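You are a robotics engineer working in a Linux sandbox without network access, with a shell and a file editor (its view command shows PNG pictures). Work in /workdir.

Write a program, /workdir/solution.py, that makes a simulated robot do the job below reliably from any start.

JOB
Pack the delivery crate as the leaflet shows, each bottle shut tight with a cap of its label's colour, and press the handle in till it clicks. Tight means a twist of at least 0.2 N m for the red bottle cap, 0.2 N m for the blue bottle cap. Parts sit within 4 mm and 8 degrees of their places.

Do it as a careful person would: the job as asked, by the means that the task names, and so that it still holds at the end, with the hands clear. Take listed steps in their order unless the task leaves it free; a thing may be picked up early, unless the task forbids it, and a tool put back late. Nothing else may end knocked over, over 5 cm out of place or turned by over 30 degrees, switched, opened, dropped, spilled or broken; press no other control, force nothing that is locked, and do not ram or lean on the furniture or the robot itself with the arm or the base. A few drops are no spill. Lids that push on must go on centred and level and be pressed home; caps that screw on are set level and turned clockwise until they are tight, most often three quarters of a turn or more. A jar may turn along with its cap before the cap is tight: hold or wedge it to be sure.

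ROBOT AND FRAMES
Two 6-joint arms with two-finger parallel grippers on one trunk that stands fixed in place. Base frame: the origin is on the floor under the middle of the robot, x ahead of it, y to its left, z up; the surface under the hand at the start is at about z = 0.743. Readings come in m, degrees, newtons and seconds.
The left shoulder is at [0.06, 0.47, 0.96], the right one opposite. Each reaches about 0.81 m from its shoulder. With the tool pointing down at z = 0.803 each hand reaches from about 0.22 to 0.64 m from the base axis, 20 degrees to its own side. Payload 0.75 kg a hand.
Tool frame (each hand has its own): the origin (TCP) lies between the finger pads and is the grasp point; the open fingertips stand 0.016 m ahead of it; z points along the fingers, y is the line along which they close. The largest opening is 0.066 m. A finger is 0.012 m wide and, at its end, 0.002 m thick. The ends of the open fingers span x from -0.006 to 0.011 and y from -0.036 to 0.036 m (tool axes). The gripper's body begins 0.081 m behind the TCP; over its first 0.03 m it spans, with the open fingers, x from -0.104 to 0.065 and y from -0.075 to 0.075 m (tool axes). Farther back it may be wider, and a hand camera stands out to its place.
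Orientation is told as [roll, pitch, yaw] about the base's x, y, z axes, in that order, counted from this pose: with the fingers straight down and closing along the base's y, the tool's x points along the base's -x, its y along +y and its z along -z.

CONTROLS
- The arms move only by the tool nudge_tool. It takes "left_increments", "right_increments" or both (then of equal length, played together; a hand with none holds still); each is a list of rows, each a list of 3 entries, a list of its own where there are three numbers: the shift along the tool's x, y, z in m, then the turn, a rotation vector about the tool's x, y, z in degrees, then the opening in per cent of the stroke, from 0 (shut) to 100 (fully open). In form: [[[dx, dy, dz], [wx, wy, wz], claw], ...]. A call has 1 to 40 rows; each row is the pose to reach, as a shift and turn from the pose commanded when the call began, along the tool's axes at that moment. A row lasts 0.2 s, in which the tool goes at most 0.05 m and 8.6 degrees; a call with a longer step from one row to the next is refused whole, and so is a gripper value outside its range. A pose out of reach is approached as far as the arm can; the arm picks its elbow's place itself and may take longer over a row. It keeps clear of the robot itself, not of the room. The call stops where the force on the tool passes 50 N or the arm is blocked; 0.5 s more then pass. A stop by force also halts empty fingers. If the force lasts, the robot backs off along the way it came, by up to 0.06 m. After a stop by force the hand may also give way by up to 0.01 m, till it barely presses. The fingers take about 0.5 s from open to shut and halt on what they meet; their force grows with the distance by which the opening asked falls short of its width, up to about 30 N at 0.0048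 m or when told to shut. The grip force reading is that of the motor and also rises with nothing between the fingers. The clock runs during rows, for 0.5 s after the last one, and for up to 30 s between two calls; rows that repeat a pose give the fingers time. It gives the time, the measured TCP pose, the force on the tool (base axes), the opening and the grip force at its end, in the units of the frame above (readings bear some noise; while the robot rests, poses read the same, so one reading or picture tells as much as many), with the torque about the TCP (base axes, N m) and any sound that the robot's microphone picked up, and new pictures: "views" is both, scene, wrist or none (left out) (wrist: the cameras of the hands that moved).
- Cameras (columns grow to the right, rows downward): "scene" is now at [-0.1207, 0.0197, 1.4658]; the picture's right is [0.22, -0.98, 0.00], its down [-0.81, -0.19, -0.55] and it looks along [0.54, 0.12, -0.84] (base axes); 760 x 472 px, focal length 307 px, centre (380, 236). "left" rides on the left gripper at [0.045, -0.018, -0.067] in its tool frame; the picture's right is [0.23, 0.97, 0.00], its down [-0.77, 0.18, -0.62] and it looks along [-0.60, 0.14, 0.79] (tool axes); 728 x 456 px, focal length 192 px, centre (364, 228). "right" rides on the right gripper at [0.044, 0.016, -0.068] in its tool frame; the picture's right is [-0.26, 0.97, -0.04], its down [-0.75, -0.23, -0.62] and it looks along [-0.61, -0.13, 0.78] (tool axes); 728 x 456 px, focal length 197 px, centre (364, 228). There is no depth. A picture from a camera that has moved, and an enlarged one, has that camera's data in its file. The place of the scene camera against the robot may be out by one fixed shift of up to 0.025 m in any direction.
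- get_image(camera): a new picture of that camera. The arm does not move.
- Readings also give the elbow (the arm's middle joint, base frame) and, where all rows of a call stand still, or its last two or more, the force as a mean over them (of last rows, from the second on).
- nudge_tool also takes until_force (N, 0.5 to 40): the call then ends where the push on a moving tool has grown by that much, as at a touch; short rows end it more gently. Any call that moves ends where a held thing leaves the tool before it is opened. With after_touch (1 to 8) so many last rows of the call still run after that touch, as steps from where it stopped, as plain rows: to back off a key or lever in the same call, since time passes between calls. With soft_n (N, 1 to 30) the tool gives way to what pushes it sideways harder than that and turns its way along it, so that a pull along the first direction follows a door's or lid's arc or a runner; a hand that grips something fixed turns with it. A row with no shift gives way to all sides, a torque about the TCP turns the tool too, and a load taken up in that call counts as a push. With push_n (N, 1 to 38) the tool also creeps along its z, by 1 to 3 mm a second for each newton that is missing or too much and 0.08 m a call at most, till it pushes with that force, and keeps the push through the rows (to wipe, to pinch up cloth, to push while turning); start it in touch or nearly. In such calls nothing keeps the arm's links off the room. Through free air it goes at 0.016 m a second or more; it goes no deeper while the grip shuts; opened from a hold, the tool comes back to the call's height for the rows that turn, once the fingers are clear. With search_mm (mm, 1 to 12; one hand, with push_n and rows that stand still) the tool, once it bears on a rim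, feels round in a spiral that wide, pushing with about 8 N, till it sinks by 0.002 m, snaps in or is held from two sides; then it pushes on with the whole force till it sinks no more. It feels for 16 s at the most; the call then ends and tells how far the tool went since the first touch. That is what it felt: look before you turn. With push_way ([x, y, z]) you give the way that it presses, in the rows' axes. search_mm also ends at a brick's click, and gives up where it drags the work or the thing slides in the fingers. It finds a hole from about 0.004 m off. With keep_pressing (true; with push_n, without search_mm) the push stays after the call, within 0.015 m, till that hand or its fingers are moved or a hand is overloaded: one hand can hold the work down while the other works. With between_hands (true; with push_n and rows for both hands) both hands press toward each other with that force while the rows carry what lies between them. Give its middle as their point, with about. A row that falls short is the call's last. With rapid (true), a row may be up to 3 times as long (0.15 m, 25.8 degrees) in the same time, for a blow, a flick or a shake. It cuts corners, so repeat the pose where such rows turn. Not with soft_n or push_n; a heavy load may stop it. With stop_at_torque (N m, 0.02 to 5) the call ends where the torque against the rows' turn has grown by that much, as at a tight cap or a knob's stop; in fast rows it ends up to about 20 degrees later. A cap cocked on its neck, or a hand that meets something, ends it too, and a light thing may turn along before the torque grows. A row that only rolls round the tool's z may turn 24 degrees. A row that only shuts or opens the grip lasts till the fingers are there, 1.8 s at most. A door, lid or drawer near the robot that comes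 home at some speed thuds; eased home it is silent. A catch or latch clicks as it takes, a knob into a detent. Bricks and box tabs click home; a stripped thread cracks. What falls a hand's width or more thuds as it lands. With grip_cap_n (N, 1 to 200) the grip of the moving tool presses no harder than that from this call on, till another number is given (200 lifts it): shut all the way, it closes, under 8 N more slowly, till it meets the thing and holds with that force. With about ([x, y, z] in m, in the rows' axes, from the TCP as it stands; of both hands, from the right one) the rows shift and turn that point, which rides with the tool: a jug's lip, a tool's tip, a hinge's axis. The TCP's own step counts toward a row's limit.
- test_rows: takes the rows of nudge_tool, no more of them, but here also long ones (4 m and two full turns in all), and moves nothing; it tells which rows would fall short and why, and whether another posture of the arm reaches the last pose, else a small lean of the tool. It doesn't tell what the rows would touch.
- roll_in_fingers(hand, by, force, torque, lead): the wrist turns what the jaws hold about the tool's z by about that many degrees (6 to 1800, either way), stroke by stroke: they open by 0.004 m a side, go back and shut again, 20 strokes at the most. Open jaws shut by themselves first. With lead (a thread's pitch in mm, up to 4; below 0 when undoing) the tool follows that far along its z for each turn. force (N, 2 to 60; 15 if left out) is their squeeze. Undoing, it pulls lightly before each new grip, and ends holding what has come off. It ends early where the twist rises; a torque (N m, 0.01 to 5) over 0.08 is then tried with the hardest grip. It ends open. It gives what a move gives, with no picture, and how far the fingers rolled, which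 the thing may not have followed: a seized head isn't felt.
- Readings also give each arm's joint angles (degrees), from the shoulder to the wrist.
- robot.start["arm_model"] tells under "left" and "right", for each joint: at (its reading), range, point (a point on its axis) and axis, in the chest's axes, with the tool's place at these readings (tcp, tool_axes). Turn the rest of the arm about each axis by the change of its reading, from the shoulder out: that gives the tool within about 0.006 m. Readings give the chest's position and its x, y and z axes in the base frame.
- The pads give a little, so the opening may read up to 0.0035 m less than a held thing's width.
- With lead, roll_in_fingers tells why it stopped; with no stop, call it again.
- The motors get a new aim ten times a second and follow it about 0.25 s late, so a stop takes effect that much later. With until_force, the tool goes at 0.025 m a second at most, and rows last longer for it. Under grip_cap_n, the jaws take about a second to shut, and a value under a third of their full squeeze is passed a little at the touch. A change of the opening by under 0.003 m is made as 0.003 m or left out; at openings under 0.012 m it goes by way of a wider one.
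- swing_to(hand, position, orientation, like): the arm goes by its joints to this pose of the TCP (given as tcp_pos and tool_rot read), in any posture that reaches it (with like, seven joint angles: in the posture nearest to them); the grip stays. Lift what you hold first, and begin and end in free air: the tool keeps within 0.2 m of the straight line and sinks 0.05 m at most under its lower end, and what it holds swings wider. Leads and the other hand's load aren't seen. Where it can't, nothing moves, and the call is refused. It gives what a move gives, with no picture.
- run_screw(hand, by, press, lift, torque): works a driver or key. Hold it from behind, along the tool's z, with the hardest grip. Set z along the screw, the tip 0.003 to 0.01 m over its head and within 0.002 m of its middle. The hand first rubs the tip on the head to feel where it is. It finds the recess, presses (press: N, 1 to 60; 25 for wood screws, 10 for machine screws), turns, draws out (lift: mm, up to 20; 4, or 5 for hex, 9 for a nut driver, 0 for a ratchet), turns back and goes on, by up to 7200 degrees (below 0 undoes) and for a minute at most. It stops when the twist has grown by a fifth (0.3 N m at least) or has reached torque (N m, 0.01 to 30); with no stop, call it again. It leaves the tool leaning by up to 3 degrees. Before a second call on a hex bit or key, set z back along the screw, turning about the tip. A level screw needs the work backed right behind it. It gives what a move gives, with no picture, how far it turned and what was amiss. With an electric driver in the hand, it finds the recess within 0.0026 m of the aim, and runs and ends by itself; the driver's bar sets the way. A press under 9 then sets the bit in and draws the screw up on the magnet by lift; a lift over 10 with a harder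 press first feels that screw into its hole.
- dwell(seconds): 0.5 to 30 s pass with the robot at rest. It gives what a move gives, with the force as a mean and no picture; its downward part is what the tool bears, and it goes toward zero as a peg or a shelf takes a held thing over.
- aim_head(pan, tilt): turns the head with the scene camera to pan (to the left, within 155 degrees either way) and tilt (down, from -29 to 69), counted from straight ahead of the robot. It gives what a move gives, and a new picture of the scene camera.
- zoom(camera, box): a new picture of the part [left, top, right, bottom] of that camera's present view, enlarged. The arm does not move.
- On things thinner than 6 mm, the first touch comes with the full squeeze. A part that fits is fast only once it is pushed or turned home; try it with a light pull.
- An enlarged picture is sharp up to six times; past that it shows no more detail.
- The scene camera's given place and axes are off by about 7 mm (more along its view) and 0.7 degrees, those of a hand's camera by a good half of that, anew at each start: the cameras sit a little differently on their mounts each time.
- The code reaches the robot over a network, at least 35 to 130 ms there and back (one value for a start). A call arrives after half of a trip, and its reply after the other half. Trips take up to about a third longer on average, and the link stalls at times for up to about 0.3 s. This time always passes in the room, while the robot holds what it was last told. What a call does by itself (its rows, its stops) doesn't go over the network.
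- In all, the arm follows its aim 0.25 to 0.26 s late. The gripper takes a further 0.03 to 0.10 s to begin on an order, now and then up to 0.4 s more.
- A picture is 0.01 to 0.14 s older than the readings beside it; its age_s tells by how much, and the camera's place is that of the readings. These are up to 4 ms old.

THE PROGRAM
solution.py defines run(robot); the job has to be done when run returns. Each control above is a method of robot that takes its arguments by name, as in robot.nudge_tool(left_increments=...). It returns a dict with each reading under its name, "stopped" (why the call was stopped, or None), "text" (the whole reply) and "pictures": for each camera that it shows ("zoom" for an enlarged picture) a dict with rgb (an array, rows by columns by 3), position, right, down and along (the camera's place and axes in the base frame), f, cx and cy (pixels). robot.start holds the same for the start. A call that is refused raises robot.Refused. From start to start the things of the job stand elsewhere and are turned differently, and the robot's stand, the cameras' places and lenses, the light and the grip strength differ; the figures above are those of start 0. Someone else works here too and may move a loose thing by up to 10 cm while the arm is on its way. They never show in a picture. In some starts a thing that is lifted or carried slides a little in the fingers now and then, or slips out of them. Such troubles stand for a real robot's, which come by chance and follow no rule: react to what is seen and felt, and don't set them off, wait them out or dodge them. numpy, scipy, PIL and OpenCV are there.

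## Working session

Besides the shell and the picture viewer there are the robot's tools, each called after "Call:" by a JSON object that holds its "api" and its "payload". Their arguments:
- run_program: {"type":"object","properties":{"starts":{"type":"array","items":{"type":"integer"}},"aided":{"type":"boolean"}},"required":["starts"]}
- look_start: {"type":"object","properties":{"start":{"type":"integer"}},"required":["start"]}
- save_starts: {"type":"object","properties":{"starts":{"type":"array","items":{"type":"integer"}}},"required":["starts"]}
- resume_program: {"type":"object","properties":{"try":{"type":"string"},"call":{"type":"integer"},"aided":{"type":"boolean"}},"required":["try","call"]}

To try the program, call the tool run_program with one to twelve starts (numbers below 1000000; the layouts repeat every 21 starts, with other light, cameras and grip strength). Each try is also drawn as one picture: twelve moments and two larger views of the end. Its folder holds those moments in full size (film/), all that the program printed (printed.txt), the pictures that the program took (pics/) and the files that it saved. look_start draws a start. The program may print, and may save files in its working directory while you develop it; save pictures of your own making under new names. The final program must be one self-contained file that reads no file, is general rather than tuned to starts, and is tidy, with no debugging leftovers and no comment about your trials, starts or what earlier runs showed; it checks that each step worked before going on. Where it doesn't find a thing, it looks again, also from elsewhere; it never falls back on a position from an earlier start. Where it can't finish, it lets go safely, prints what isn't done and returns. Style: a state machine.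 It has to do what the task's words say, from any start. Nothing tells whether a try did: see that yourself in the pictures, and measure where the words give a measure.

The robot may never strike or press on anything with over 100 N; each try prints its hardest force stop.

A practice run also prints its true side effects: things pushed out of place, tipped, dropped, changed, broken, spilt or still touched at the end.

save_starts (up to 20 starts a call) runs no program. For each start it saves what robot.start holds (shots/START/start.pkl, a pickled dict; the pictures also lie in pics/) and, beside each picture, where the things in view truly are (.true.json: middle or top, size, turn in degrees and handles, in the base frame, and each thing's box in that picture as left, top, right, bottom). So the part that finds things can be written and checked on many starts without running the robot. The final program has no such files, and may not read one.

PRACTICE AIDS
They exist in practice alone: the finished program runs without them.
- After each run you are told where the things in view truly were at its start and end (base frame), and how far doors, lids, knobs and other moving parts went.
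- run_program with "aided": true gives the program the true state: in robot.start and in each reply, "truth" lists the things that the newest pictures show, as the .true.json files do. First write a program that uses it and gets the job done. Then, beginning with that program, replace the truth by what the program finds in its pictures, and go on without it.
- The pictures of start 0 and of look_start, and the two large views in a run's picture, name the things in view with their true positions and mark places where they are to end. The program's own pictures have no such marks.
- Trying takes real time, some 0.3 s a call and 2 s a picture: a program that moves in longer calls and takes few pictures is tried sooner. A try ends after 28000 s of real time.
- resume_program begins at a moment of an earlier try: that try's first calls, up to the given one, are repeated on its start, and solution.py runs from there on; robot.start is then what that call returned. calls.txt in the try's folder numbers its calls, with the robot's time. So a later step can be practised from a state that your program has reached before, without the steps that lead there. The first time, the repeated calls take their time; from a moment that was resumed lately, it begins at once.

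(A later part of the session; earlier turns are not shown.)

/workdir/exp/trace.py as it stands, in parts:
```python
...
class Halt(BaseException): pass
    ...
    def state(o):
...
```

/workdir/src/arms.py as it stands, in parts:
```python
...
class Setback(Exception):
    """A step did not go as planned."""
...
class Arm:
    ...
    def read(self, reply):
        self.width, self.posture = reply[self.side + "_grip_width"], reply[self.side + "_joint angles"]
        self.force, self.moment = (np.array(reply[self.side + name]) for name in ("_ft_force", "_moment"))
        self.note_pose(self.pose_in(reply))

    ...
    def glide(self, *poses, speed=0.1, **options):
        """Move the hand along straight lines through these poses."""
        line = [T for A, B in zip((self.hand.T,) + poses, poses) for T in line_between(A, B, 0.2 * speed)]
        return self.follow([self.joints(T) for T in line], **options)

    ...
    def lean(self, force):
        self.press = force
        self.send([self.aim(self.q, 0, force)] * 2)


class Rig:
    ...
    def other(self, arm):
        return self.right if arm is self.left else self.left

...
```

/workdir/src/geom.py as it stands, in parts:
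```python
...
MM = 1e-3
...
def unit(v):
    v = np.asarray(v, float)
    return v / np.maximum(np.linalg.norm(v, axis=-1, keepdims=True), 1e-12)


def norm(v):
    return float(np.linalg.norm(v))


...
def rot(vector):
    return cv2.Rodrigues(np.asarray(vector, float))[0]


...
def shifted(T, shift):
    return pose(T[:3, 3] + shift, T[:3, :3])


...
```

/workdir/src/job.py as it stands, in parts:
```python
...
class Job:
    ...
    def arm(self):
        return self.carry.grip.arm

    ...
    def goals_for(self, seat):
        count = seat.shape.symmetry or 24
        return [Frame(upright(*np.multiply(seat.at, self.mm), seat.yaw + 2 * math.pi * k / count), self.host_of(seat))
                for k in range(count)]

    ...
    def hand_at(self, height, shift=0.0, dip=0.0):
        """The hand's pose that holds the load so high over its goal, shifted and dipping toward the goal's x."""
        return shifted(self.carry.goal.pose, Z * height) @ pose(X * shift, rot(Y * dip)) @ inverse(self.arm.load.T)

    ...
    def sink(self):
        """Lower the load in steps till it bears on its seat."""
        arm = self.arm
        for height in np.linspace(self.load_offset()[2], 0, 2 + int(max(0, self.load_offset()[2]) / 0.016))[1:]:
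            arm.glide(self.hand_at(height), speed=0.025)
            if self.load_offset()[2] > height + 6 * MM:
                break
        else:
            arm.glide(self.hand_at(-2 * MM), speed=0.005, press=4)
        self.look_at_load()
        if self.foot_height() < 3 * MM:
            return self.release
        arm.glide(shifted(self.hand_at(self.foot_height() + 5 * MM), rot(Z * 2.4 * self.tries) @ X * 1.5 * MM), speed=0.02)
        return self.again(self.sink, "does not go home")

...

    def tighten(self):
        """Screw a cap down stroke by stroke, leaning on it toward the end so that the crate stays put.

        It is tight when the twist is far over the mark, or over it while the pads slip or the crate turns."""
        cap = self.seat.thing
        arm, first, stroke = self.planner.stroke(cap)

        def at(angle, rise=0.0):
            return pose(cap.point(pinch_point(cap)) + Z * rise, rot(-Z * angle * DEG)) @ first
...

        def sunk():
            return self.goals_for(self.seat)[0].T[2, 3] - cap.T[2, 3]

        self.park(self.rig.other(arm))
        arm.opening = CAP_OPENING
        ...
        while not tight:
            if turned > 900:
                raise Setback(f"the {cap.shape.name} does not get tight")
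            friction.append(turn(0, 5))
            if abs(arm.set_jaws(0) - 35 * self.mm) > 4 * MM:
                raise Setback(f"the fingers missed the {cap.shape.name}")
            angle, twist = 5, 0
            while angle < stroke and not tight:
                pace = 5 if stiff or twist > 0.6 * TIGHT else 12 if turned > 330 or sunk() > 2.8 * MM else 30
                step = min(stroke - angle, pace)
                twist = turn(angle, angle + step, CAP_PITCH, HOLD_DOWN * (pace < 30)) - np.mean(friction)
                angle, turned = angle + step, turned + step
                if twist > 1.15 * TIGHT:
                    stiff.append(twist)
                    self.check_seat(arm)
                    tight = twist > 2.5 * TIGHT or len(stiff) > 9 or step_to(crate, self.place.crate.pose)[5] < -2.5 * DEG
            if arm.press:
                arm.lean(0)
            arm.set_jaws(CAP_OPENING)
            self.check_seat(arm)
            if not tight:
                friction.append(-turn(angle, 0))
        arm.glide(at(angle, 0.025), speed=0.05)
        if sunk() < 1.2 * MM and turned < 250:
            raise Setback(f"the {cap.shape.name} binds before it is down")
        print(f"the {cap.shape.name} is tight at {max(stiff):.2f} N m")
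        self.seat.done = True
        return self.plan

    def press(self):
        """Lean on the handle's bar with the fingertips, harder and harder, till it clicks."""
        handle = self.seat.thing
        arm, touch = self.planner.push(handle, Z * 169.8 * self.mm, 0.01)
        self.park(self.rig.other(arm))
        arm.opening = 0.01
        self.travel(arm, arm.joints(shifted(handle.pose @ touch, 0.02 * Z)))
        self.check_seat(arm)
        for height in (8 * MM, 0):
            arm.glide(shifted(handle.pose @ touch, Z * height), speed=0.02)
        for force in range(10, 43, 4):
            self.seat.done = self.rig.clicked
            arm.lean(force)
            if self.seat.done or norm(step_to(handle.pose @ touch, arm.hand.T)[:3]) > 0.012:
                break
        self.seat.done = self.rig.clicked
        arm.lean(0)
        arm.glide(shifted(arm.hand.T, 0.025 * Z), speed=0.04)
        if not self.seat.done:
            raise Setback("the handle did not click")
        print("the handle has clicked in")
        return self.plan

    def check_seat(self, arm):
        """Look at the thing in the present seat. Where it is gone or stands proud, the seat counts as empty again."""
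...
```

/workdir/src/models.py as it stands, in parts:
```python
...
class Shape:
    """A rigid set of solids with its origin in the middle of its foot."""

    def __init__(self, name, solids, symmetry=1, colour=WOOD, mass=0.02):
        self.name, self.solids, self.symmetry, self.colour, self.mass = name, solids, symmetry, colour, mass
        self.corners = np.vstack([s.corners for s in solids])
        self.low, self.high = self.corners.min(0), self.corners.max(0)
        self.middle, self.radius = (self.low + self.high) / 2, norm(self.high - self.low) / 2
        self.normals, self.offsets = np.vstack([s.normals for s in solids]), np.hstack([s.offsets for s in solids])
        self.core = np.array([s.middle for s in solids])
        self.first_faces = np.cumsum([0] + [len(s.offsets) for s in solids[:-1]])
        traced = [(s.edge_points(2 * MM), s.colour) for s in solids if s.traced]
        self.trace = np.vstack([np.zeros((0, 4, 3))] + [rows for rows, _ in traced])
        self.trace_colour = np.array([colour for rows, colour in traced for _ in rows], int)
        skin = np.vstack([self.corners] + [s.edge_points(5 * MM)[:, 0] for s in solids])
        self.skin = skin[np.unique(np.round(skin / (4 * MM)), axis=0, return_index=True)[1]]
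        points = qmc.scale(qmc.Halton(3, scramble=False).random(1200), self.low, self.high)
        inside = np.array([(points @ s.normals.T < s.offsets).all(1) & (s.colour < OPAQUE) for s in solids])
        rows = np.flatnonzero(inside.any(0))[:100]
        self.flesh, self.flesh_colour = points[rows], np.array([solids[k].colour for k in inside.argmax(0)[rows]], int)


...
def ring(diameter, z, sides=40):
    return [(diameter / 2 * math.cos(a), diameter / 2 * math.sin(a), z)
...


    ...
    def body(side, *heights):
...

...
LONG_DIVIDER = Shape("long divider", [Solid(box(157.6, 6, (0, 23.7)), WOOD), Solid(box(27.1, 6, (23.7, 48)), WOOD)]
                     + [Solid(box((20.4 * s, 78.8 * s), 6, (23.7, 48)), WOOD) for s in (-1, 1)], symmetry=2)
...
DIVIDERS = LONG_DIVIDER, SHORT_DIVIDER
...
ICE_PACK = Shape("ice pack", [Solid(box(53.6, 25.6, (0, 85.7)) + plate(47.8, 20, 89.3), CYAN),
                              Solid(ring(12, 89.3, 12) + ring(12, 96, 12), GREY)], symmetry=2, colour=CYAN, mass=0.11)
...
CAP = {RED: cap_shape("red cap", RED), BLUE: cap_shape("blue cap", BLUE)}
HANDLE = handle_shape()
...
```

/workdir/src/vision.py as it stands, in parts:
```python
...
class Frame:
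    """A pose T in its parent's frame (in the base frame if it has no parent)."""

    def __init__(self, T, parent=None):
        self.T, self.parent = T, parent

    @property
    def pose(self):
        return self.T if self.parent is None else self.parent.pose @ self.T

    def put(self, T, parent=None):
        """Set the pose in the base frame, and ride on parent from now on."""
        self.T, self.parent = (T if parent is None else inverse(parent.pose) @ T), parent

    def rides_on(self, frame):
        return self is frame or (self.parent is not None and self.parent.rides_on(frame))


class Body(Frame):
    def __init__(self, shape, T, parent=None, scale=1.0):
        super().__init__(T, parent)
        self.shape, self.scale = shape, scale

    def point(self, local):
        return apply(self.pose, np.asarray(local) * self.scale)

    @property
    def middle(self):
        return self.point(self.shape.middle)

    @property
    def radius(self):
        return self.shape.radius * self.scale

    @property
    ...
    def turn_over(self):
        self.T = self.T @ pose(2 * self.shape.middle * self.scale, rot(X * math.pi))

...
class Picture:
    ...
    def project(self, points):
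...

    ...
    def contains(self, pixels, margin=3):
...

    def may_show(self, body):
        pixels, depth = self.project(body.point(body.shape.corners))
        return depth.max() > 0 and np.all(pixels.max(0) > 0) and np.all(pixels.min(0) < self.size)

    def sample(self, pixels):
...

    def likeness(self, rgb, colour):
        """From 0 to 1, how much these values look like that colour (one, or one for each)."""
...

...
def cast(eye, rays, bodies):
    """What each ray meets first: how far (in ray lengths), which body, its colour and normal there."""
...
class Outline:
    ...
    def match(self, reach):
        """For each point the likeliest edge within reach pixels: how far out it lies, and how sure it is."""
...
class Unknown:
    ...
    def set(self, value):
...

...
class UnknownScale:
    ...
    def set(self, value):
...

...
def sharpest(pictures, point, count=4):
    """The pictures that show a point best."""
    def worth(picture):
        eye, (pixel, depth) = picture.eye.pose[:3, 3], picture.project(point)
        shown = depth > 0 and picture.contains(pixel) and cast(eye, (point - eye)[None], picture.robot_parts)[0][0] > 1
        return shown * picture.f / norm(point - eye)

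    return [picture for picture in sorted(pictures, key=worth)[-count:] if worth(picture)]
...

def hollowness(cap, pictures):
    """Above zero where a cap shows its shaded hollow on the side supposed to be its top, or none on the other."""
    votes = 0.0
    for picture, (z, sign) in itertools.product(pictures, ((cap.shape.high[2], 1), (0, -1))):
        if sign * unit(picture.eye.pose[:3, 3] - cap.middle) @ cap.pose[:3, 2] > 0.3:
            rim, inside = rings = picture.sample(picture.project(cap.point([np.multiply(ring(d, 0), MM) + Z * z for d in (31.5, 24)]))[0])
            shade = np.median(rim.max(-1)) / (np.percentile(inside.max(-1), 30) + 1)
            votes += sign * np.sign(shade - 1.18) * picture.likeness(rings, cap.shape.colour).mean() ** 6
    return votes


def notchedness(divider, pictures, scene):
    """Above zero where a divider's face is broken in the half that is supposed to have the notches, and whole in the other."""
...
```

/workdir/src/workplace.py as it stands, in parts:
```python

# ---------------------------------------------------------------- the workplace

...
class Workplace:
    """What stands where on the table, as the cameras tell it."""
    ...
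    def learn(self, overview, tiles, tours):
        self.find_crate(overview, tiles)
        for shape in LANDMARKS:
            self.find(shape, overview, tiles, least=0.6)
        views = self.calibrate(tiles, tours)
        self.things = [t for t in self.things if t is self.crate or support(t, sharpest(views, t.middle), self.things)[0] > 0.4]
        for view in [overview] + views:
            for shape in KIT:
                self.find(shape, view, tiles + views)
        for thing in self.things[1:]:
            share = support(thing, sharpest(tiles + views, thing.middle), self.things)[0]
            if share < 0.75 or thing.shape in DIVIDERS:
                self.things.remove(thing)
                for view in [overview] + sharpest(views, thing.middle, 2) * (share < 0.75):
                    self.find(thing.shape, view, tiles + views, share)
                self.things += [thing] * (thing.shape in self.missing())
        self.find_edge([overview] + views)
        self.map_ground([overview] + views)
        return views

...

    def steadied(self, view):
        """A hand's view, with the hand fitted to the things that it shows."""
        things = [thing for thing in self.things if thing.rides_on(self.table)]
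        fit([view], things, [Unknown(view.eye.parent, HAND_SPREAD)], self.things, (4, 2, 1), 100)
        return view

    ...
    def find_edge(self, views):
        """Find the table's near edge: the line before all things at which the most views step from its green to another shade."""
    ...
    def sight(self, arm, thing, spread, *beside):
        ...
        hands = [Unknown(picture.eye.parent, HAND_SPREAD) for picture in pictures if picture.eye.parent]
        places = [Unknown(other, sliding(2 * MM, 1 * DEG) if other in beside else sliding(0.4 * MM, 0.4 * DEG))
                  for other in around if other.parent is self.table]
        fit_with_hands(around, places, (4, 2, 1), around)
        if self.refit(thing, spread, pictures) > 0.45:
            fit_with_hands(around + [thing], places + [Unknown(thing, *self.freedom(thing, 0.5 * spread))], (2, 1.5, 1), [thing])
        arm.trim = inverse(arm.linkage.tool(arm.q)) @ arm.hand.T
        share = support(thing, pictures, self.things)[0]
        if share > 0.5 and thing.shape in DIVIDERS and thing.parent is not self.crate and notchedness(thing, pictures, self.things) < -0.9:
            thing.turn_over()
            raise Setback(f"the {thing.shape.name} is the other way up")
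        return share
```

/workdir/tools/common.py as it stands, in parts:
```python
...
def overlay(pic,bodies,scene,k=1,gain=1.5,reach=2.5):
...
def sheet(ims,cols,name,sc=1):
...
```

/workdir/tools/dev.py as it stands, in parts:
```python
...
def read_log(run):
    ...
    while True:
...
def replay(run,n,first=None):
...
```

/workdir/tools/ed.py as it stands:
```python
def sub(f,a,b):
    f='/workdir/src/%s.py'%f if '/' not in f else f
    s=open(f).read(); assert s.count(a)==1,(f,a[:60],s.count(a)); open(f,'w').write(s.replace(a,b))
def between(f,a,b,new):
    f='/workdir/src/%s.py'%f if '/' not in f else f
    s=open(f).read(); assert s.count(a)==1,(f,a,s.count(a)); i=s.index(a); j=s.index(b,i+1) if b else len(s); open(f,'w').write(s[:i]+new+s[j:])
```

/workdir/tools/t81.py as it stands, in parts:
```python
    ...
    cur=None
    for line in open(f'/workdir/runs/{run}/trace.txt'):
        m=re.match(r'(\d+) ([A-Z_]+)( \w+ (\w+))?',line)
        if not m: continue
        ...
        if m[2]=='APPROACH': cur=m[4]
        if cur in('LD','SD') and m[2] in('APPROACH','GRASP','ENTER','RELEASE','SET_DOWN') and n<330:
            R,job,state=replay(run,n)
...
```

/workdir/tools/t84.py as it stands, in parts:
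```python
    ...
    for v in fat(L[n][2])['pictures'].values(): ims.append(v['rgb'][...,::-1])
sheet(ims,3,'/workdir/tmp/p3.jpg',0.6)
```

```bash
cd /workdir/tools && cat > t85.py <<'E'
# t85.py run from to side : calls around the handle press
exec(open('/workdir/tools/dev.py').read())
L=read_log(sys.argv[1]); s=sys.argv[4]
for n in range(int(sys.argv[2]),min(len(L),int(sys.argv[3]))):
    c,k,r=L[n]
    if c in('nudge_tool','swing_to'):
        T={t['name']:t for t in r.get('truth') or []}; h=T.get('carrying handle',{})
        print(n,c[:5],len(k.get(s+'_increments',[])),r[s+'_tcp_pos'],r[s+'_tool_rot'],r[s+'_ft_force'],r[s+'_grip_width'],r.get('heard') or '',h.get('centre'),h.get('foot_top_z'),h.get('tilt'))
E
python3 t85.py 051_start5259 1118 1154 left; echo; python3 t85.py 051_start5255 985 1016 left | tail -n 14; grep -i -A3 "moving\|went" /workdir/runs/051_start5259/printed.txt | head
```

```text
1119 nudge 3 [0.4988, 0.048, 0.9513] [27.7, 6.5, -118.7] [0.8, -1.1, 0.0] 0.0174  [0.496, 0.048, 0.876] [0.786, 0.966] 0
1120 nudge 3 [0.4991, 0.0488, 0.94] [27.9, 6.5, -118.4] [-1.3, 1.4, 2.1] 0.0174  [0.497, 0.049, 0.865] [0.775, 0.955] 0
1121 nudge 3 [0.4992, 0.0486, 0.9396] [28.0, 6.5, -118.5] [-1.4, 1.2, 6.6] 0.0174  [0.497, 0.048, 0.865] [0.774, 0.955] 0
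1126 nudge 1 [0.4989, 0.0484, 0.9387] [27.9, 6.4, -118.5] [0.7, -1.9, 0.6] 0.0172  [0.496, 0.049, 0.864] [0.774, 0.954] 0
1127 nudge 2 [0.4985, 0.0486, 0.9385] [27.7, 6.4, -118.5] [-0.3, 0.1, 0.4] 0.0292  [0.496, 0.049, 0.864] [0.774, 0.954] 0
1128 nudge 5 [0.4782, 0.0616, 0.9802] [27.6, 6.5, -118.1] [5.3, -4.3, -0.2] 0.0292  [0.496, 0.049, 0.864] [0.774, 0.954] 0
1133 nudge 17 [0.3412, 0.3904, 1.0893] [-0.2, -41.7, -60.4] [2.7, -0.3, 1.2] 0.0292  [0.496, 0.049, 0.864] [0.774, 0.954] 0
1134 nudge 2 [0.341, 0.3909, 1.0892] [-0.3, -41.8, -60.1] [2.4, 0.4, 1.6] 0.066  [0.496, 0.049, 0.864] [0.774, 0.954] 0
1135 nudge 0 [0.3409, 0.3909, 1.0894] [-0.3, -41.8, -60.0] [2.2, -1.1, 1.7] 0.066  [0.496, 0.049, 0.864] [0.774, 0.954] 0
1140 nudge 0 [0.3409, 0.3909, 1.0894] [-0.3, -41.8, -60.0] [3.0, -1.1, 0.9] 0.066  [0.496, 0.049, 0.864] [0.774, 0.954] 0
1141 nudge 0 [0.3409, 0.3909, 1.0894] [-0.3, -41.8, -60.0] [1.5, -0.7, 2.2] 0.066  [0.497, 0.049, 0.864] [0.774, 0.954] 0
1142 nudge 0 [0.3409, 0.3909, 1.0894] [-0.3, -41.8, -60.0] [2.5, -0.5, 1.7] 0.066  [0.496, 0.049, 0.864] [0.774, 0.954] 0
1143 nudge 0 [0.3409, 0.3909, 1.0894] [-0.3, -41.8, -60.0] [1.7, -0.2, 1.1] 0.066  [0.496, 0.049, 0.864] [0.774, 0.954] 0
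1144 nudge 0 [0.3409, 0.3909, 1.0894] [-0.3, -41.8, -60.0] [2.5, -0.4, 1.1] 0.066  [0.496, 0.049, 0.864] [0.774, 0.954] 0
1145 nudge 0 [0.3409, 0.3909, 1.0894] [-0.3, -41.8, -60.0] [2.8, 0.5, 2.1] 0.066  [0.496, 0.049, 0.864] [0.774, 0.954] 0
1146 nudge 0 [0.3409, 0.3909, 1.0894] [-0.3, -41.8, -60.0] [2.8, 0.2, 1.2] 0.066  [0.496, 0.049, 0.864] [0.774, 0.954] 0
1147 nudge 0 [0.3409, 0.3909, 1.0894] [-0.3, -41.8, -60.0] [3.0, 0.3, 0.8] 0.066  [0.496, 0.049, 0.864] [0.774, 0.954] 0
1148 nudge 0 [0.3409, 0.3909, 1.0894] [-0.3, -41.8, -60.0] [3.3, 0.3, 2.4] 0.066  [0.496, 0.049, 0.864] [0.774, 0.954] 0
1149 nudge 0 [0.3409, 0.3909, 1.0894] [-0.3, -41.8, -60.0] [2.4, -0.1, 0.8] 0.066  [0.496, 0.049, 0.864] [0.774, 0.954] 0
1150 nudge 0 [0.3409, 0.3909, 1.0894] [-0.3, -41.8, -60.0] [1.7, -0.4, 1.6] 0.066  [0.496, 0.049, 0.864] [0.774, 0.954] 0
1151 nudge 0 [0.3409, 0.3909, 1.0894] [-0.3, -41.8, -60.0] [3.5, 0.1, 1.3] 0.066  [0.496, 0.049, 0.864] [0.774, 0.954] 0
1152 nudge 0 [0.3409, 0.3909, 1.0894] [-0.3, -41.8, -60.0] [2.7, -0.8, 1.3] 0.066  [0.496, 0.049, 0.864] [0.774, 0.954] 0
1153 nudge 0 [0.3409, 0.3909, 1.0894] [-0.3, -41.8, -60.0] [1.7, 1.2, 2.0] 0.066  [0.496, 0.049, 0.864] [0.774, 0.954] 0

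990 nudge 3 [0.4391, 0.0287, 0.9306] [16.3, -17.9, -105.1] [-0.2, 0.3, 4.5] 0.0186  [0.439, 0.03, 0.852] [0.761, 0.944] 0
991 nudge 3 [0.4388, 0.0282, 0.9305] [16.5, -18.1, -105.3] [2.6, -1.3, 7.6] 0.0186  [0.439, 0.029, 0.852] [0.76, 0.944] 0
996 nudge 1 [0.4386, 0.0281, 0.9308] [16.5, -18.1, -105.4] [-1.1, 2.0, 1.0] 0.0186  [0.439, 0.029, 0.853] [0.76, 0.945] 0
997 nudge 2 [0.4384, 0.0282, 0.9307] [16.4, -18.1, -105.4] [-1.5, 1.7, -0.5] 0.0306  [0.439, 0.03, 0.853] [0.761, 0.944] 0
998 nudge 5 [0.4273, 0.0469, 0.9749] [16.2, -18.0, -105.5] [3.5, -4.0, -0.5] 0.0306  [0.439, 0.03, 0.853] [0.761, 0.944] 0
1003 nudge 4 [0.4397, 0.0334, 0.9743] [1.3, -19.6, -101.1] [-5.1, 5.6, -1.2] 0.0091  [0.439, 0.03, 0.853] [0.761, 0.944] 0
1008 nudge 3 [0.4398, 0.0332, 0.9619] [1.4, -19.6, -101.5] [5.3, -5.8, 0.8] 0.0091  [0.439, 0.03, 0.853] [0.761, 0.944] 0
1009 nudge 2 [0.4398, 0.033, 0.9569] [1.7, -19.9, -101.7] [6.3, -5.0, 2.7] 0.0091  [0.439, 0.03, 0.853] [0.761, 0.944] 0
1010 nudge 2 [0.4399, 0.0332, 0.9564] [1.8, -19.9, -101.7] [1.1, -1.5, 9.1] 0.0091  [0.439, 0.03, 0.852] [0.76, 0.944] 0
1011 nudge 2 [0.4396, 0.0341, 0.9561] [1.6, -19.7, -101.7] [-3.3, 3.1, 12.0] 0.0091  [0.439, 0.03, 0.852] [0.76, 0.944] 0
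1012 nudge 2 [0.4397, 0.0339, 0.9548] [1.5, -19.7, -101.7] [-0.6, 0.1, 15.3] 0.0094 snap [0.439, 0.03, 0.851] [0.759, 0.943] 0
1013 nudge 2 [0.4396, 0.034, 0.9547] [1.3, -19.6, -101.9] [-1.2, 1.7, 19.0] 0.0094  [0.439, 0.03, 0.851] [0.759, 0.943] 0
1014 nudge 2 [0.4389, 0.0337, 0.9566] [1.3, -19.6, -102.0] [-4.0, 3.1, -1.3] 0.0091  [0.439, 0.03, 0.851] [0.76, 0.943] 0
1015 nudge 4 [0.4398, 0.0336, 0.9809] [1.5, -19.5, -102.2] [-5.4, 4.5, -1.7] 0.0091  [0.439, 0.03, 0.851] [0.76, 0.943] 0
```

```bash
cd /workdir/tools && python3 t85.py 051_start5259 1135 1154 right; cat > t86.py <<'E'
exec(open('/workdir/tools/dev.py').read())
L=read_log('051_start5259')
for n in range(1119,1130):
    c,k,r=L[n]; T={t['name']:t for t in r.get('truth') or []}; h=T.get('carrying handle',{})
    print(n,c,r.get('time'),r.get('left_tcp_pos'),r.get('left_ft_force'),h.get('foot_top_z'),[k for k in r if not k.startswith(('left','right','chest'))], [l for l in r['text'].split('\n') if not l.startswith(('left','right','chest','time','head'))][:3])
E
python3 t86.py | cut -c1-420; cd ..; for d in runs/04[37]_* runs/05[01]_*; do echo -n "${d##*/} "; awk '/APPROACH.* H /{f=1} f&&/SINK|RELEASE|PRESS|snap/{printf "%s %s | ",$1,($2=="!!"?$3:$2)} f&&/fit/&&/off/&&p{s=$0; sub(/.*off \[/,"",s); split(s,a," "); printf "z%s ",a[3]} /SINK/&&f{p=1}' $d/trace.txt | cut -c1-150; echo; done | grep .
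```

```text
1135 nudge 20 [0.4895, 0.046, 0.9807] [-2.0, -40.0, 68.0] [-4.5, -6.2, -1.1] 0.0092  [0.496, 0.049, 0.864] [0.774, 0.954] 0
1140 nudge 3 [0.4909, 0.0426, 0.9698] [-2.8, -39.8, 68.2] [6.2, 7.0, 1.7] 0.0092  [0.496, 0.049, 0.864] [0.774, 0.954] 0
1141 nudge 2 [0.4913, 0.0436, 0.9668] [-2.6, -40.3, 68.0] [2.0, 3.0, 4.0] 0.009  [0.497, 0.049, 0.864] [0.774, 0.954] 0
1142 nudge 2 [0.4911, 0.0437, 0.9664] [-2.8, -40.2, 68.1] [-1.5, -1.2, 7.8] 0.0094  [0.496, 0.049, 0.864] [0.774, 0.954] 0
1143 nudge 2 [0.4912, 0.0437, 0.9663] [-2.6, -40.1, 68.2] [1.1, 0.3, 13.8] 0.0094  [0.496, 0.049, 0.864] [0.774, 0.954] 0
1144 nudge 2 [0.4907, 0.0434, 0.9663] [-2.5, -40.1, 68.2] [-0.7, -0.9, 14.7] 0.0096  [0.496, 0.049, 0.864] [0.774, 0.954] 0
1145 nudge 2 [0.4907, 0.0434, 0.9663] [-2.4, -40.1, 68.2] [5.5, 6.1, 23.2] 0.0096  [0.496, 0.049, 0.864] [0.774, 0.954] 0
1146 nudge 2 [0.4908, 0.0434, 0.9662] [-2.4, -40.2, 68.1] [6.3, 6.3, 27.0] 0.0096  [0.496, 0.049, 0.864] [0.774, 0.954] 0
1147 nudge 2 [0.4909, 0.0434, 0.9661] [-2.2, -40.3, 68.0] [8.1, 8.6, 32.4] 0.0096  [0.496, 0.049, 0.864] [0.774, 0.954] 0
1148 nudge 2 [0.4909, 0.0432, 0.9661] [-2.0, -40.4, 68.0] [7.5, 8.2, 34.4] 0.0096  [0.496, 0.049, 0.864] [0.774, 0.954] 0
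1149 nudge 2 [0.4909, 0.0432, 0.966] [-2.0, -40.4, 68.1] [2.7, 1.4, 35.9] 0.0096  [0.496, 0.049, 0.864] [0.774, 0.954] 0
1150 nudge 2 [0.4909, 0.0431, 0.966] [-2.0, -40.4, 68.1] [3.7, 3.3, 39.1] 0.0098  [0.496, 0.049, 0.864] [0.774, 0.954] 0
1151 nudge 4 [0.4906, 0.0427, 0.9671] [-2.2, -40.4, 68.1] [0.5, -0.5, -0.6] 0.0094  [0.496, 0.049, 0.864] [0.774, 0.954] 0
1152 nudge 4 [0.4903, 0.0434, 0.9923] [-2.2, -40.5, 68.3] [-1.2, 0.2, -2.2] 0.0092  [0.496, 0.049, 0.864] [0.774, 0.954] 0
1153 nudge 2 [0.4917, 0.0425, 0.9957] [-2.6, -40.4, 68.2] [-1.5, -1.2, -1.7] 0.0212  [0.496, 0.049, 0.864] [0.774, 0.954] 0
1119 nudge_tool 1264.1 [0.4988, 0.048, 0.9513] [0.8, -1.1, 0.0] [0.786, 0.966] ['stopped', 'text', 'time', 'head pan, tilt', 'truth', 'pictures'] []
1120 nudge_tool 1265.3 [0.4991, 0.0488, 0.94] [-1.3, 1.4, 2.1] [0.775, 0.955] ['stopped', 'text', 'time', 'head pan, tilt', 'truth', 'pictures'] []
1121 nudge_tool 1266.5 [0.4992, 0.0486, 0.9396] [-1.4, 1.2, 6.6] [0.774, 0.955] ['stopped', 'text', 'time', 'head pan, tilt', 'truth', 'pictures'] []
1122 dwell 1267.6 [0.4991, 0.0485, 0.9395] [-0.9, 0.1, 5.9] [0.774, 0.955] ['stopped', 'text', 'time', 'head pan, tilt', 'truth', 'pictures'] []
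1123 zoom None None None [0.774, 0.954] ['stopped', 'text', '3.74 times; it has an f, cx and cy of its own', 'truth', 'pictures'] ['3.74 times; it has an f, cx and cy of its own']
1124 zoom None None None [0.774, 0.954] ['stopped', 'text', '3.60 times; it has an f, cx and cy of its own', 'truth', 'pictures'] ['3.60 times; it has an f, cx and cy of its own']
1125 get_image None None None [0.774, 0.954] ['stopped', 'text', 'taken', 'truth', 'pictures'] ['taken']
1126 nudge_tool 1270.3 [0.4989, 0.0484, 0.9387] [0.7, -1.9, 0.6] [0.774, 0.954] ['stopped', 'text', 'time', 'head pan, tilt', 'truth', 'pictures'] []
1127 nudge_tool 1271.5 [0.4985, 0.0486, 0.9385] [-0.3, 0.1, 0.4] [0.774, 0.954] ['stopped', 'text', 'time', 'head pan, tilt', 'truth', 'pictures'] []
1128 nudge_tool 1273.1 [0.4782, 0.0616, 0.9802] [5.3, -4.3, -0.2] [0.774, 0.954] ['stopped', 'text', 'time', 'head pan, tilt', 'truth', 'pictures'] []
1129 dwell 1274.2 [0.4779, 0.062, 0.98] [2.7, -3.9, -0.2] [0.774, 0.954] ['stopped', 'text', 'time', 'head pan, tilt', 'truth', 'pictures'] []
043_start2101 1031 SINK | 1034 snap | z-1.2 1038 RELEASE | z-1.0 1045 PRESS | z-0.9 z-0.9 
043_start2102 1000 SINK | z0.2 1007 RELEASE | z0.5 1014 PRESS | z0.5 1024 snap | z-0.6 
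043_start2105 947 SINK | z0.1 954 RELEASE | z0.4 961 PRESS | z0.6 969 snap | z-0.4 
043_start2107 1075 SINK | z-0.4 1082 RELEASE | z-0.2 1089 PRESS | z0.1 1100 snap | z-1.0 
043_start2108 1199 SINK | z-0.4 1206 RELEASE | z-0.1 1213 PRESS | z-0.1 1221 snap | z-1.1 
043_start2109 1067 SINK | z0.2 1074 RELEASE | z0.3 1081 PRESS | z0.2 1093 snap | z-0.7 
043_start2111 1073 SINK | z0.2 1080 RELEASE | z0.2 1087 PRESS | z0.1 1098 snap | z-1.0 
043_start2112 985 SINK | z-0.3 992 RELEASE | z0 999 PRESS | z0 1011 snap | z-1.1 
047_start3150 1022 SINK | z-0.2 1029 RELEASE | z0.1 1036 PRESS | z0.2 1047 snap | z-0.9 
047_start3153 940 SINK | z-0.3 947 RELEASE | z-0.1 954 PRESS | z-0.2 967 snap | z-1.4 
047_start3154 960 SINK | z-0.1 967 RELEASE | z0 974 PRESS | z0 984 snap | z-1.1 
047_start3156 967 SINK | z0 974 RELEASE | z0.3 981 PRESS | z0.3 991 snap | z-0.9 
047_start3160 1254 SINK | z-0.2 1261 RELEASE | z0.3 1268 PRESS | z0.1 1280 snap | z-0.8 
047_start3163 869 SINK | z0.1 876 RELEASE | z0.6 883 PRESS | z0.3 895 snap | z-0.4 
047_start3165 1158 SINK | 1161 snap | z-1.0 1165 RELEASE | z-1.0 1172 PRESS | z-0.6 z-0.7 
047_start3169 1024 SINK | z-0.1 1031 RELEASE | z0.3 1038 PRESS | z0.3 1050 snap | z-0.9 
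050_start4203 
050_start4206 
050_start4207 
050_start4208 
050_start4212 1039 SINK | z-0.3 1046 RELEASE | z0.5 1053 PRESS | z0.7 1062 snap | z-0.3 
050_start4213 
050_start4214 
050_start4218 1070 SINK | z-0.2 1077 RELEASE | z0.1 1084 PRESS | z0.2 1094 snap | z-1.0 
051_start5250 1118 SINK | z-0.1 1125 RELEASE | z0.2 1132 PRESS | z0.2 1142 snap | z-1.0 
051_start5252 
051_start5253 884 SINK | z-0.1 891 RELEASE | z-0.1 898 PRESS | z-0.1 909 snap | z-1.2 
051_start5255 988 SINK | z-0.1 995 RELEASE | z0.1 1002 PRESS | z0 1012 snap | z-1.0 
051_start5259 1118 SINK | z-0.7 1125 RELEASE | z-1.0 1132 PRESS | z-1.0 1156 PRESS | z-1.1 1178 PRESS | z-1.0 1200 PRESS | z-1.1 1222 PRESS | z-1.0 1244 PRESS | z-1
051_start5260 1328 SINK | z20.9 1334 SINK | z0.3 1341 RELEASE | z0.2 1348 PRESS | z0.2 1358 snap | z-1.0 
051_start5265 1228 SINK | z0.4 1235 RELEASE | z0.3 1242 PRESS | z0.5 1254 snap | z-0.7 
051_start5269 1027 SINK | z-0.1 1034 RELEASE | z-0.1 1041 PRESS | z0.2 1055 snap | z-1.1 
```

```bash
cd /workdir/tools && cat > t87.py <<'E'
# t87.py out run@n ... : overlays of the first look of those states
exec(open('/workdir/tools/dev.py').read())
ims=[]; _s=Workplace.sight
class Stop(BaseException): pass
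def sight(w,arm,t,sp,*b):
    keep=[]; _l=w.look
    def look(*a): keep[:]=_l(*a); return list(keep)
    w.look=look; r=_s(w,arm,t,sp,*b); print(r); ims.extend(overlay(p,[t],w.things) for p in keep); raise Stop
Workplace.sight=sight
for a in sys.argv[2:]:
    run,n=a.split('@'); R,job,state=replay(run,int(n))
    try:
        for _ in range(3): state=state()
    except (Stop,Diverged,Setback) as e: pass
sheet(ims,3,'/workdir/tmp/'+sys.argv[1]+'.jpg',0.7)
E
python3 t87.py p4 051_start5252@956 051_start5252@972; sed -n '/^def hunt/,/^def gain/p' ../src/vision.py
```

```text
0.6963064636315266
0.579410633943128
def hunt(shape, rest, scale, table, view, pictures, scene):
    """Where a thing of that shape may rest on the table, going by the patches of a view: (support, body), the best first."""
    found, size = [], 2 * shape.radius * scale
    marked = shape.trace[shape.trace_colour == shape.colour, 0]
    mark = (marked.min(0) + marked.max(0)) / 2 * scale
    height = table.T[2, 3] + (rest @ mark)[2] - (shape.corners @ rest[2]).min() * scale + 4 * MM * (shape in DIVIDERS)
    turns = 16 if rest[2, 2] < 0.5 else math.ceil(16 / (shape.symmetry or 16))
    for patch in view.patches(shape.colour, scene):
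        spots = view.on_level(patch, height)
        spot, extent = (spots.min(0) + spots.max(0)) / 2, np.ptp(spots, axis=0).max()
        if not (0.12 * size < extent < 0.15 + 2 * size and 0.1 < spot[0] < 0.8 and -0.48 < spot[1] < 0.65):
            continue
        trials, witnesses = [], sharpest(pictures, spot)
        seekers = [view] + [p for p in witnesses if p.eye is not view.eye][-2:]
        for yaw in np.arange(turns) * math.pi / 8:
            turn = rot(Z * yaw) @ rest
            body = Body(shape, inverse(table.T) @ pose(spot - turn @ mark, turn), table, scale)
            spread = sliding(0.008 + 0.15 * extent, 9 * DEG * (turns > 1))
            trials.append((seek(body, spread, seekers, [body], scene, 400, spot), body))
        for score, body in sorted(trials, key=lambda trial: -trial[0])[:2]:
            if score > 0.4:
                spread = sliding(0.008, 4 * DEG * (turns > 1), 3 * MM * (shape in DIVIDERS))
                seek(body, spread, seekers, [body], scene, 200, body.middle)
                fit(witnesses, [body], [Unknown(body, spread, body.middle)], scene, (3, 2, 1), 150)
                share, length = support(body, witnesses, scene)
                found.append((share * length / (length + 10), body))
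    return sorted(found, key=lambda item: -item[0])


def gain(body, pictures, scene):
```

View /workdir/tmp/p4.jpg

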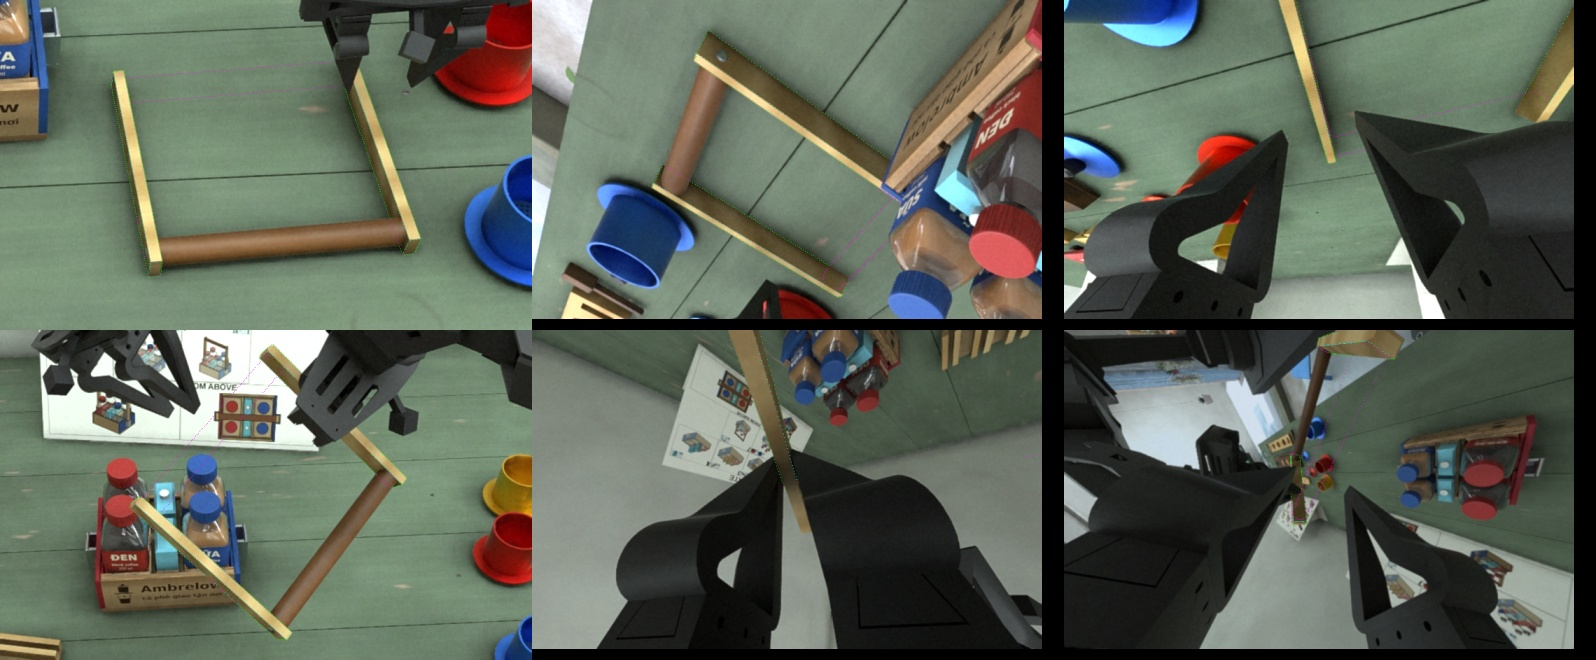

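```bash
cd /workdir && cat > tmp/edit.py <<'E'
from ed import *
sub('models','''        skin = np.vstack([self.corners]''','''        own = np.vstack([s.corners for s in solids if s.colour == colour] or [self.corners])
        self.heart = (own.min(0) + own.max(0)) / 2
        skin = np.vstack([self.corners]''')
sub('models','''    """A rigid set of solids with its origin in the middle of its foot."""''','''    """A rigid set of solids with its origin in the middle of its foot, and its heart amid those of its main colour."""''')
sub('vision','self.T = self.T @ pose(2 * self.shape.middle * self.scale, rot(X * math.pi))','self.T = self.T @ pose(2 * self.shape.heart * self.scale, rot(X * math.pi))')
sub('vision','''    found, size = [], 2 * shape.radius * scale
    marked = shape.trace[shape.trace_colour == shape.colour, 0]
    mark = (marked.min(0) + marked.max(0)) / 2 * scale
    height = table.T[2, 3] + (rest @ mark)[2]''','''    found, size, heart = [], 2 * shape.radius * scale, shape.heart * scale
    height = table.T[2, 3] + (rest @ heart)[2]''')
sub('vision','pose(spot - turn @ mark, turn)','pose(spot - turn @ heart, turn)')
s=open('/workdir/src/vision.py').read()
s=s[:s.index('def hollowness')]+'''def cap_cues(cap, picture, others):
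    """A cap's top is evenly lit; its hollow has a shade."""
    eye = picture.eye.pose[:3, 3]
    for z, sign in ((cap.shape.high[2], 1), (0, -1)):
        points = cap.point([np.multiply(ring(diameter, 0), MM) + Z * z for diameter in (31.5, 24)])
        if sign * unit(eye - cap.middle) @ cap.pose[:3, 2] > 0.3 and picture.shows(points[0], others).mean() > 0.8:
            rim, inside = rings = picture.sample(picture.project(points)[0])
            shade = np.median(rim.max(-1)) / (np.percentile(inside.max(-1), 30) + 1)
            yield sign * np.sign(1.18 - shade) * picture.likeness(rings, cap.shape.colour).mean() ** 6


def divider_cues(divider, picture, others):
    """A divider's face is broken in the half with the notches, and whole in the other."""
    long, facing = divider.shape is LONG_DIVIDER, unit(picture.eye.pose[:3, 3] - divider.middle) @ divider.pose[:3, 1]
    for x, z in itertools.product((-17, 17) if long else (0,), (12, 36)):
        points = divider.point(MM * np.array([(x + dx, 3 * np.sign(facing), z + dz) for dz in range(-8, 9, 2) for dx in range(-9, 10)]))
        lines = picture.sample(picture.project(points)[0]).reshape(9, -1, 3)[picture.shows(points, others).reshape(9, -1).all(1)]
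        if abs(facing) > 0.25 and len(lines) > 2:
            profile = np.log(np.median(lines, axis=0) + 5)
            dip = np.minimum(*(np.abs(profile[4:-4] - side.mean(0)).max(1) for side in (profile[:3], profile[-3:]))).max()
            yield (1 if long == (z > 24) else -1) * math.log(np.clip(dip / 0.14, 0.37, 2.7)) * len(lines) / 9


def colour_cues(body, picture, others):
    """Pieces of another colour, like a handle's bar or an ice pack's stopper, show at their own end only."""
    twin, eye = Body(body.shape, body.pose, scale=body.scale), picture.eye.pose[:3, 3]
    piece = next(solid for solid in body.shape.solids if solid.colour != body.shape.colour)
    for sign in (1, -1):
        points = twin.point((piece.corners + piece.middle) / 2)
        shown = picture.shows(points, others) & (cast(eye, points - eye, [twin])[2] == piece.colour)
        like = picture.likeness(picture.sample(picture.project(points)[0]), piece.colour)
        yield sign * np.mean(shown * np.minimum(2 * like - 0.6, 0.6))
        twin.turn_over()


def right_way_up(body, pictures, scene):
    """Above zero where the pictures bear out which end of a body is its top, below zero where they tell of the other."""
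    cues = cap_cues if body.shape in CAP.values() else divider_cues if body.shape in DIVIDERS else colour_cues
    return sum(sum(cues(body, picture, [other for other in scene if other is not body])) for picture in pictures)
'''
open('/workdir/src/vision.py','w').write(s)
sub('vision','''    def may_show(self, body):''','''    def shows(self, points, scene):
        """Which of these points are in view, hidden neither by the scene nor by the robot."""
        eye, (pixels, depth) = self.eye.pose[:3, 3], self.project(points)
        return self.contains(pixels) & (depth > 0) & (cast(eye, points - eye, scene + self.robot_parts)[0] > 1)

    def may_show(self, body):''')
sub('vision','''        eye, (pixel, depth) = picture.eye.pose[:3, 3], picture.project(point)
        shown = depth > 0 and picture.contains(pixel) and cast(eye, (point - eye)[None], picture.robot_parts)[0][0] > 1
        return shown * picture.f / norm(point - eye)
''','''        return picture.shows(point[None], [])[0] * picture.f / norm(point - picture.eye.pose[:3, 3])
''')
sub('workplace','''        if share > 0.5 and thing.shape in DIVIDERS and thing.parent is not self.crate and notchedness(thing, pictures, self.things) < -0.9:''','''        if share > 0.5 and not thing.rides_on(self.crate) and right_way_up(thing, pictures, self.things) < -0.9:''')
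E
PYTHONPATH=tools python3 tmp/edit.py; cd tools; cat > t88.py <<'E'
# cue values in all first looks of the states
exec(open('/workdir/tools/dev.py').read())
import re
_s=Workplace.sight; _r=right_way_up; V=[]
def right_way_up(b,p,s): V[:]=[[round(float(_r(b,[x],s)),1) for x in p]]; return 1
class Stop(BaseException): pass
def sight(w,*a): V[:]=[]; _s(w,*a); raise Stop
Workplace.sight=sight
read_log0=read_log
for run in sys.argv[1:]:
    rows=[]; L=read_log0(run); read_log=lambda r:L; cur=None
    for line in open(f'/workdir/runs/{run}/trace.txt'):
        m=re.match(r'(\d+) ([A-Z_]+)( \w+ (\w+))?',line)
        if not m: continue
        n=int(m[1])
        if m[2]=='APPROACH': cur=m[4]
        if m[2] in('APPROACH','GRASP','ENTER','SET_DOWN'):
            R,job,state=replay(run,n)
            try:
                for _ in range(3): state=state()
            except (Stop,Diverged,Setback) as e:
                if isinstance(e,Stop) and V: rows.append((n,cur,m[2][0].lower(),V[0]))
    pickle.dump(rows,open(f'/workdir/tmp/notch/cue_{run}.pkl','wb'))
    print(run,' '.join('%s %.1f/%.1f'%(k,min(v),np.median(v)) for k in 'LD SD IP RB BB RC BC H'.split() if (v:=[sum(r[3]) for r in rows if r[1]==k])),[r for r in rows if sum(r[3])<-.3],flush=True)
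E
pkill -f mc.py; cat ../tmp/mc_a.txt; export OMP_NUM_THREADS=1; (python3 t88.py 051_start52{50,52,53,55} > ../tmp/a.txt 2>&1 &  python3 t88.py 051_start52{59,60,65,69} > ../tmp/b.txt 2>&1; wait); cat ../tmp/a.txt ../tmp/b.txt
```

```text
done 63 2639s
051_start5250 LD 1.8/3.6 SD -0.5/0.6 IP 0.7/1.1 RB 0.1/0.6 BB 0.2/0.3 RC 1.0/1.0 BC 1.0/1.4 H 1.5/2.3 [(119, 'SD', 'g', [-0.5, 0.0, 0.0])]
051_start5252 LD 0.0/1.3 SD 0.0/0.8 IP 0.2/0.8 RB -0.3/0.3 BB 0.2/0.3 RC 1.0/1.2 BC 0.9/1.0 H -1.9/-1.5 [(441, 'RB', 'a', [0.0, -0.1, -0.2]), (449, 'RB', 'g', [0.0, 0.1, -0.4]), (956, 'H', 'a', [-0.4, -1.2, -0.3]), (964, 'H', 'g', [-0.3, -1.2, 0.0]), (972, 'H', 'a', [-0.5, 0.0, -0.4])]
051_start5253 LD 1.7/2.2 SD 0.0/0.8 IP 0.6/0.8 RB -0.1/0.1 BB 0.1/0.6 RC 0.8/1.8 BC 1.0/1.8 H 1.3/2.4 []
051_start5255 LD 0.3/2.3 SD 0.0/1.5 IP 0.6/1.0 RB 0.2/0.5 BB 0.2/0.3 RC 1.0/1.0 BC 1.0/1.0 H 1.0/1.9 []
051_start5259 LD 0.8/3.9 SD 2.1/3.0 IP 0.7/1.1 RB 0.0/0.5 BB 0.2/0.5 RC 0.0/1.4 BC 1.0/1.8 H 1.1/2.4 []
051_start5260 LD 2.9/4.7 SD 1.4/2.2 IP 0.7/1.2 RB -0.5/0.3 BB 0.5/0.6 RC 0.1/1.2 BC 1.0/1.0 H 1.4/2.6 [(583, 'RB', 'a', [-0.1, -0.5, 0.1])]
051_start5265 LD 1.4/2.2 SD 0.3/1.8 IP 0.6/1.0 RB -0.0/0.3 BB 0.4/0.6 RC 0.9/1.0 BC 1.0/1.4 H 0.3/2.6 []
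051_start5269 LD 3.0/3.0 SD 1.5/2.9 IP 0.6/0.9 RB 0.3/0.5 BB 0.3/0.5 RC 0.8/1.1 BC 1.0/1.4 H 0.8/1.7 []
```

```bash
cd /workdir && cat > tmp/edit.py <<'E'
from ed import *
sub('vision','''class Body(Frame):
    def __init__(self, shape, T, parent=None, scale=1.0):
        super().__init__(T, parent)
        self.shape, self.scale = shape, scale
''','''class Body(Frame):
    """A shape in a pose, and how much speaks for it being this way up."""

    assurance = 0.0

    def __init__(self, shape, T, parent=None, scale=1.0):
        super().__init__(T, parent)
        self.shape, self.scale = shape, scale
''')
sub('vision','''        self.T = self.T @ pose(2 * self.shape.heart * self.scale, rot(X * math.pi))''','''        self.T, self.assurance = self.T @ pose(2 * self.shape.heart * self.scale, rot(X * math.pi)), -self.assurance''')
sub('workplace','''        if share > 0.5 and not thing.rides_on(self.crate) and right_way_up(thing, pictures, self.things) < -0.9:
            thing.turn_over()
''','''        if share > 0.5 and not thing.rides_on(self.crate) and self.proves_upended(thing, pictures):
''')
sub('workplace','''    def steadied(self, view):''','''    def proves_upended(self, thing, pictures):
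        """Weigh which way up a thing is, if its outline is much the same both ways. Tells whether it had to be turned over."""
        if thing.shape in (HANDLE, ICE_PACK, *DIVIDERS, *CAP.values()):
            thing.assurance += right_way_up(thing, pictures, self.things)
        upended = thing.assurance < -0.6
        if upended:
            thing.turn_over()
        return upended

    def steadied(self, view):''')
sub('workplace','''        self.find_edge([overview] + views)
''','''        for thing in self.things:
            self.proves_upended(thing, sharpest(tiles + views, thing.middle, 6))
        self.find_edge([overview] + views)
''')
# the handle's press
sub('job','''            arm.glide(self.hand_at(-2 * MM), speed=0.005, press=4)
''','''            arm.glide(self.hand_at(-2 * MM), speed=0.005, press=4)
            arm.lean(0)
''')
sub('job','''
        def sunk():
            return self.goals_for(self.seat)[0].T[2, 3] - cap.T[2, 3]
''','')
sub('job','turned > 330 or sunk() >','turned > 330 or self.sunk >')
sub('job','if sunk() < 1.2','if self.sunk < 1.2')
sub('job','''    def tighten(self):''','''    @property
    def sunk(self):
        """How far the present seat's thing has gone down from where it was set."""
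        return self.goals_for(self.seat)[0].T[2, 3] - self.seat.thing.T[2, 3]

    def tighten(self):''')
sub('job','''        self.seat.done = self.rig.clicked
        arm.lean(0)
        arm.glide(shifted(arm.hand.T, 0.025 * Z), speed=0.04)
        if not self.seat.done:
            raise Setback("the handle did not click")
        print("the handle has clicked in")
''','''        arm.lean(0)
        arm.glide(shifted(arm.hand.T, 0.025 * Z), speed=0.04)
        self.check_seat(arm)
        self.seat.done = self.rig.clicked or self.sunk > 0.65 * MM and force > 40
        if not self.seat.done:
            raise Setback("the handle did not click")
        print("the handle has clicked in" if self.rig.clicked else "the handle is down at its stop, though no click was heard")
''')
sub('job','''            self.seat.done = self.rig.clicked
            arm.lean(force)
            if self.seat.done or norm''','''            clicked = self.rig.clicked
            arm.lean(force)
            if clicked or norm''')
E
PYTHONPATH=tools python3 tmp/edit.py; cd tools; cat t47.py; cat t78.py | head -30; ls ../tmp/surveys | wc -l
```

```text
exec(open('/workdir/tools/dev.py').read()); exec(open('/workdir/tools/dropset.py').read())
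ims=[]; ok=0; LOG=[]
_s=Workplace.settle
def settle(w,b,p,flat=True): r=_s(w,b,p,flat); LOG.append(r); return r
Workplace.settle=settle
for s in map(int,sys.argv[2:]):
    job,lost,ov,tiles,views,zooms=dropset(s); w=job.place; views=[w.steadied(v) for v in views]; [w.refit(t,sliding(4*MM,4*DEG),sharpest(tiles+views,t.middle)) for t in w.things if t.shape in (CRATE,STAND)]
    for shape in KIT:
        for _ in range(KIT[shape]-len(w.all_of(shape))):
            t0=time.time(); n=len(w.things); LOG.clear(); w.rummage(shape,tiles+views,.54); c=[t for t in lost if TRUE_SHAPES[t['name']] is shape]; sc=np.array(sorted(LOG)[::-1][:3])
            if len(w.things)==n: print(s,shape.name,'none',sc,'%.0fs'%(time.time()-t0)); continue
            b=w.things[-1]; t=min(c,key=lambda t:norm(t['centre']-b.middle)) if c else dict(centre=b.middle*0,tilt=-1); lean=lean_of(b.pose)/DEG
            if shape is SHORT_DIVIDER: lean=180-lean
            if norm(b.middle-t['centre'])>4.5*MM or sc[0]<.7 or abs(lean-t['tilt'])>6:
                print(s,'%-13s d %3.0f lean %3.0f/%3d'%(shape.name,norm(b.middle-t['centre'])/MM,lean,t['tilt']),sc,'%.0fs'%(time.time()-t0),flush=True)
                ims+=[crop(sharpest(p,b.middle,1)[0],b,w.things,n=160,h=max(.04,b.radius*1.1)) for p in (tiles,views) if sharpest(p,b.middle,1)]
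            else: ok+=1
print('ok',ok)
if ims: sheet(ims,8,'/workdir/tmp/'+sys.argv[1]+'.jpg')
# cache surveys: tmp/surveys/<start>.pkl = (job, views given to map_ground)
exec(open('/workdir/tools/dev.py').read())
def read_log(run):
    f=open(f'/workdir/runs/{run}/log.pkl','rb'); return [pickle.load(f) for _ in range(56)]
_m=Workplace.map_ground
def mg(w,views): global V; V=views; _m(w,views)
Workplace.map_ground=mg
for run in sys.argv[1:]:
    s=int(run.split('start')[1]); R=Replay(run); job=Job(R)
    try: job.survey()
    except BaseException as e: print(run,'fails',repr(e)); continue
    for v in V: v.maps={}; v.rgb=v.rgb.astype(np.float16)
    save_state((job,V),f'/workdir/tmp/surveys/{s}.pkl')
38
```

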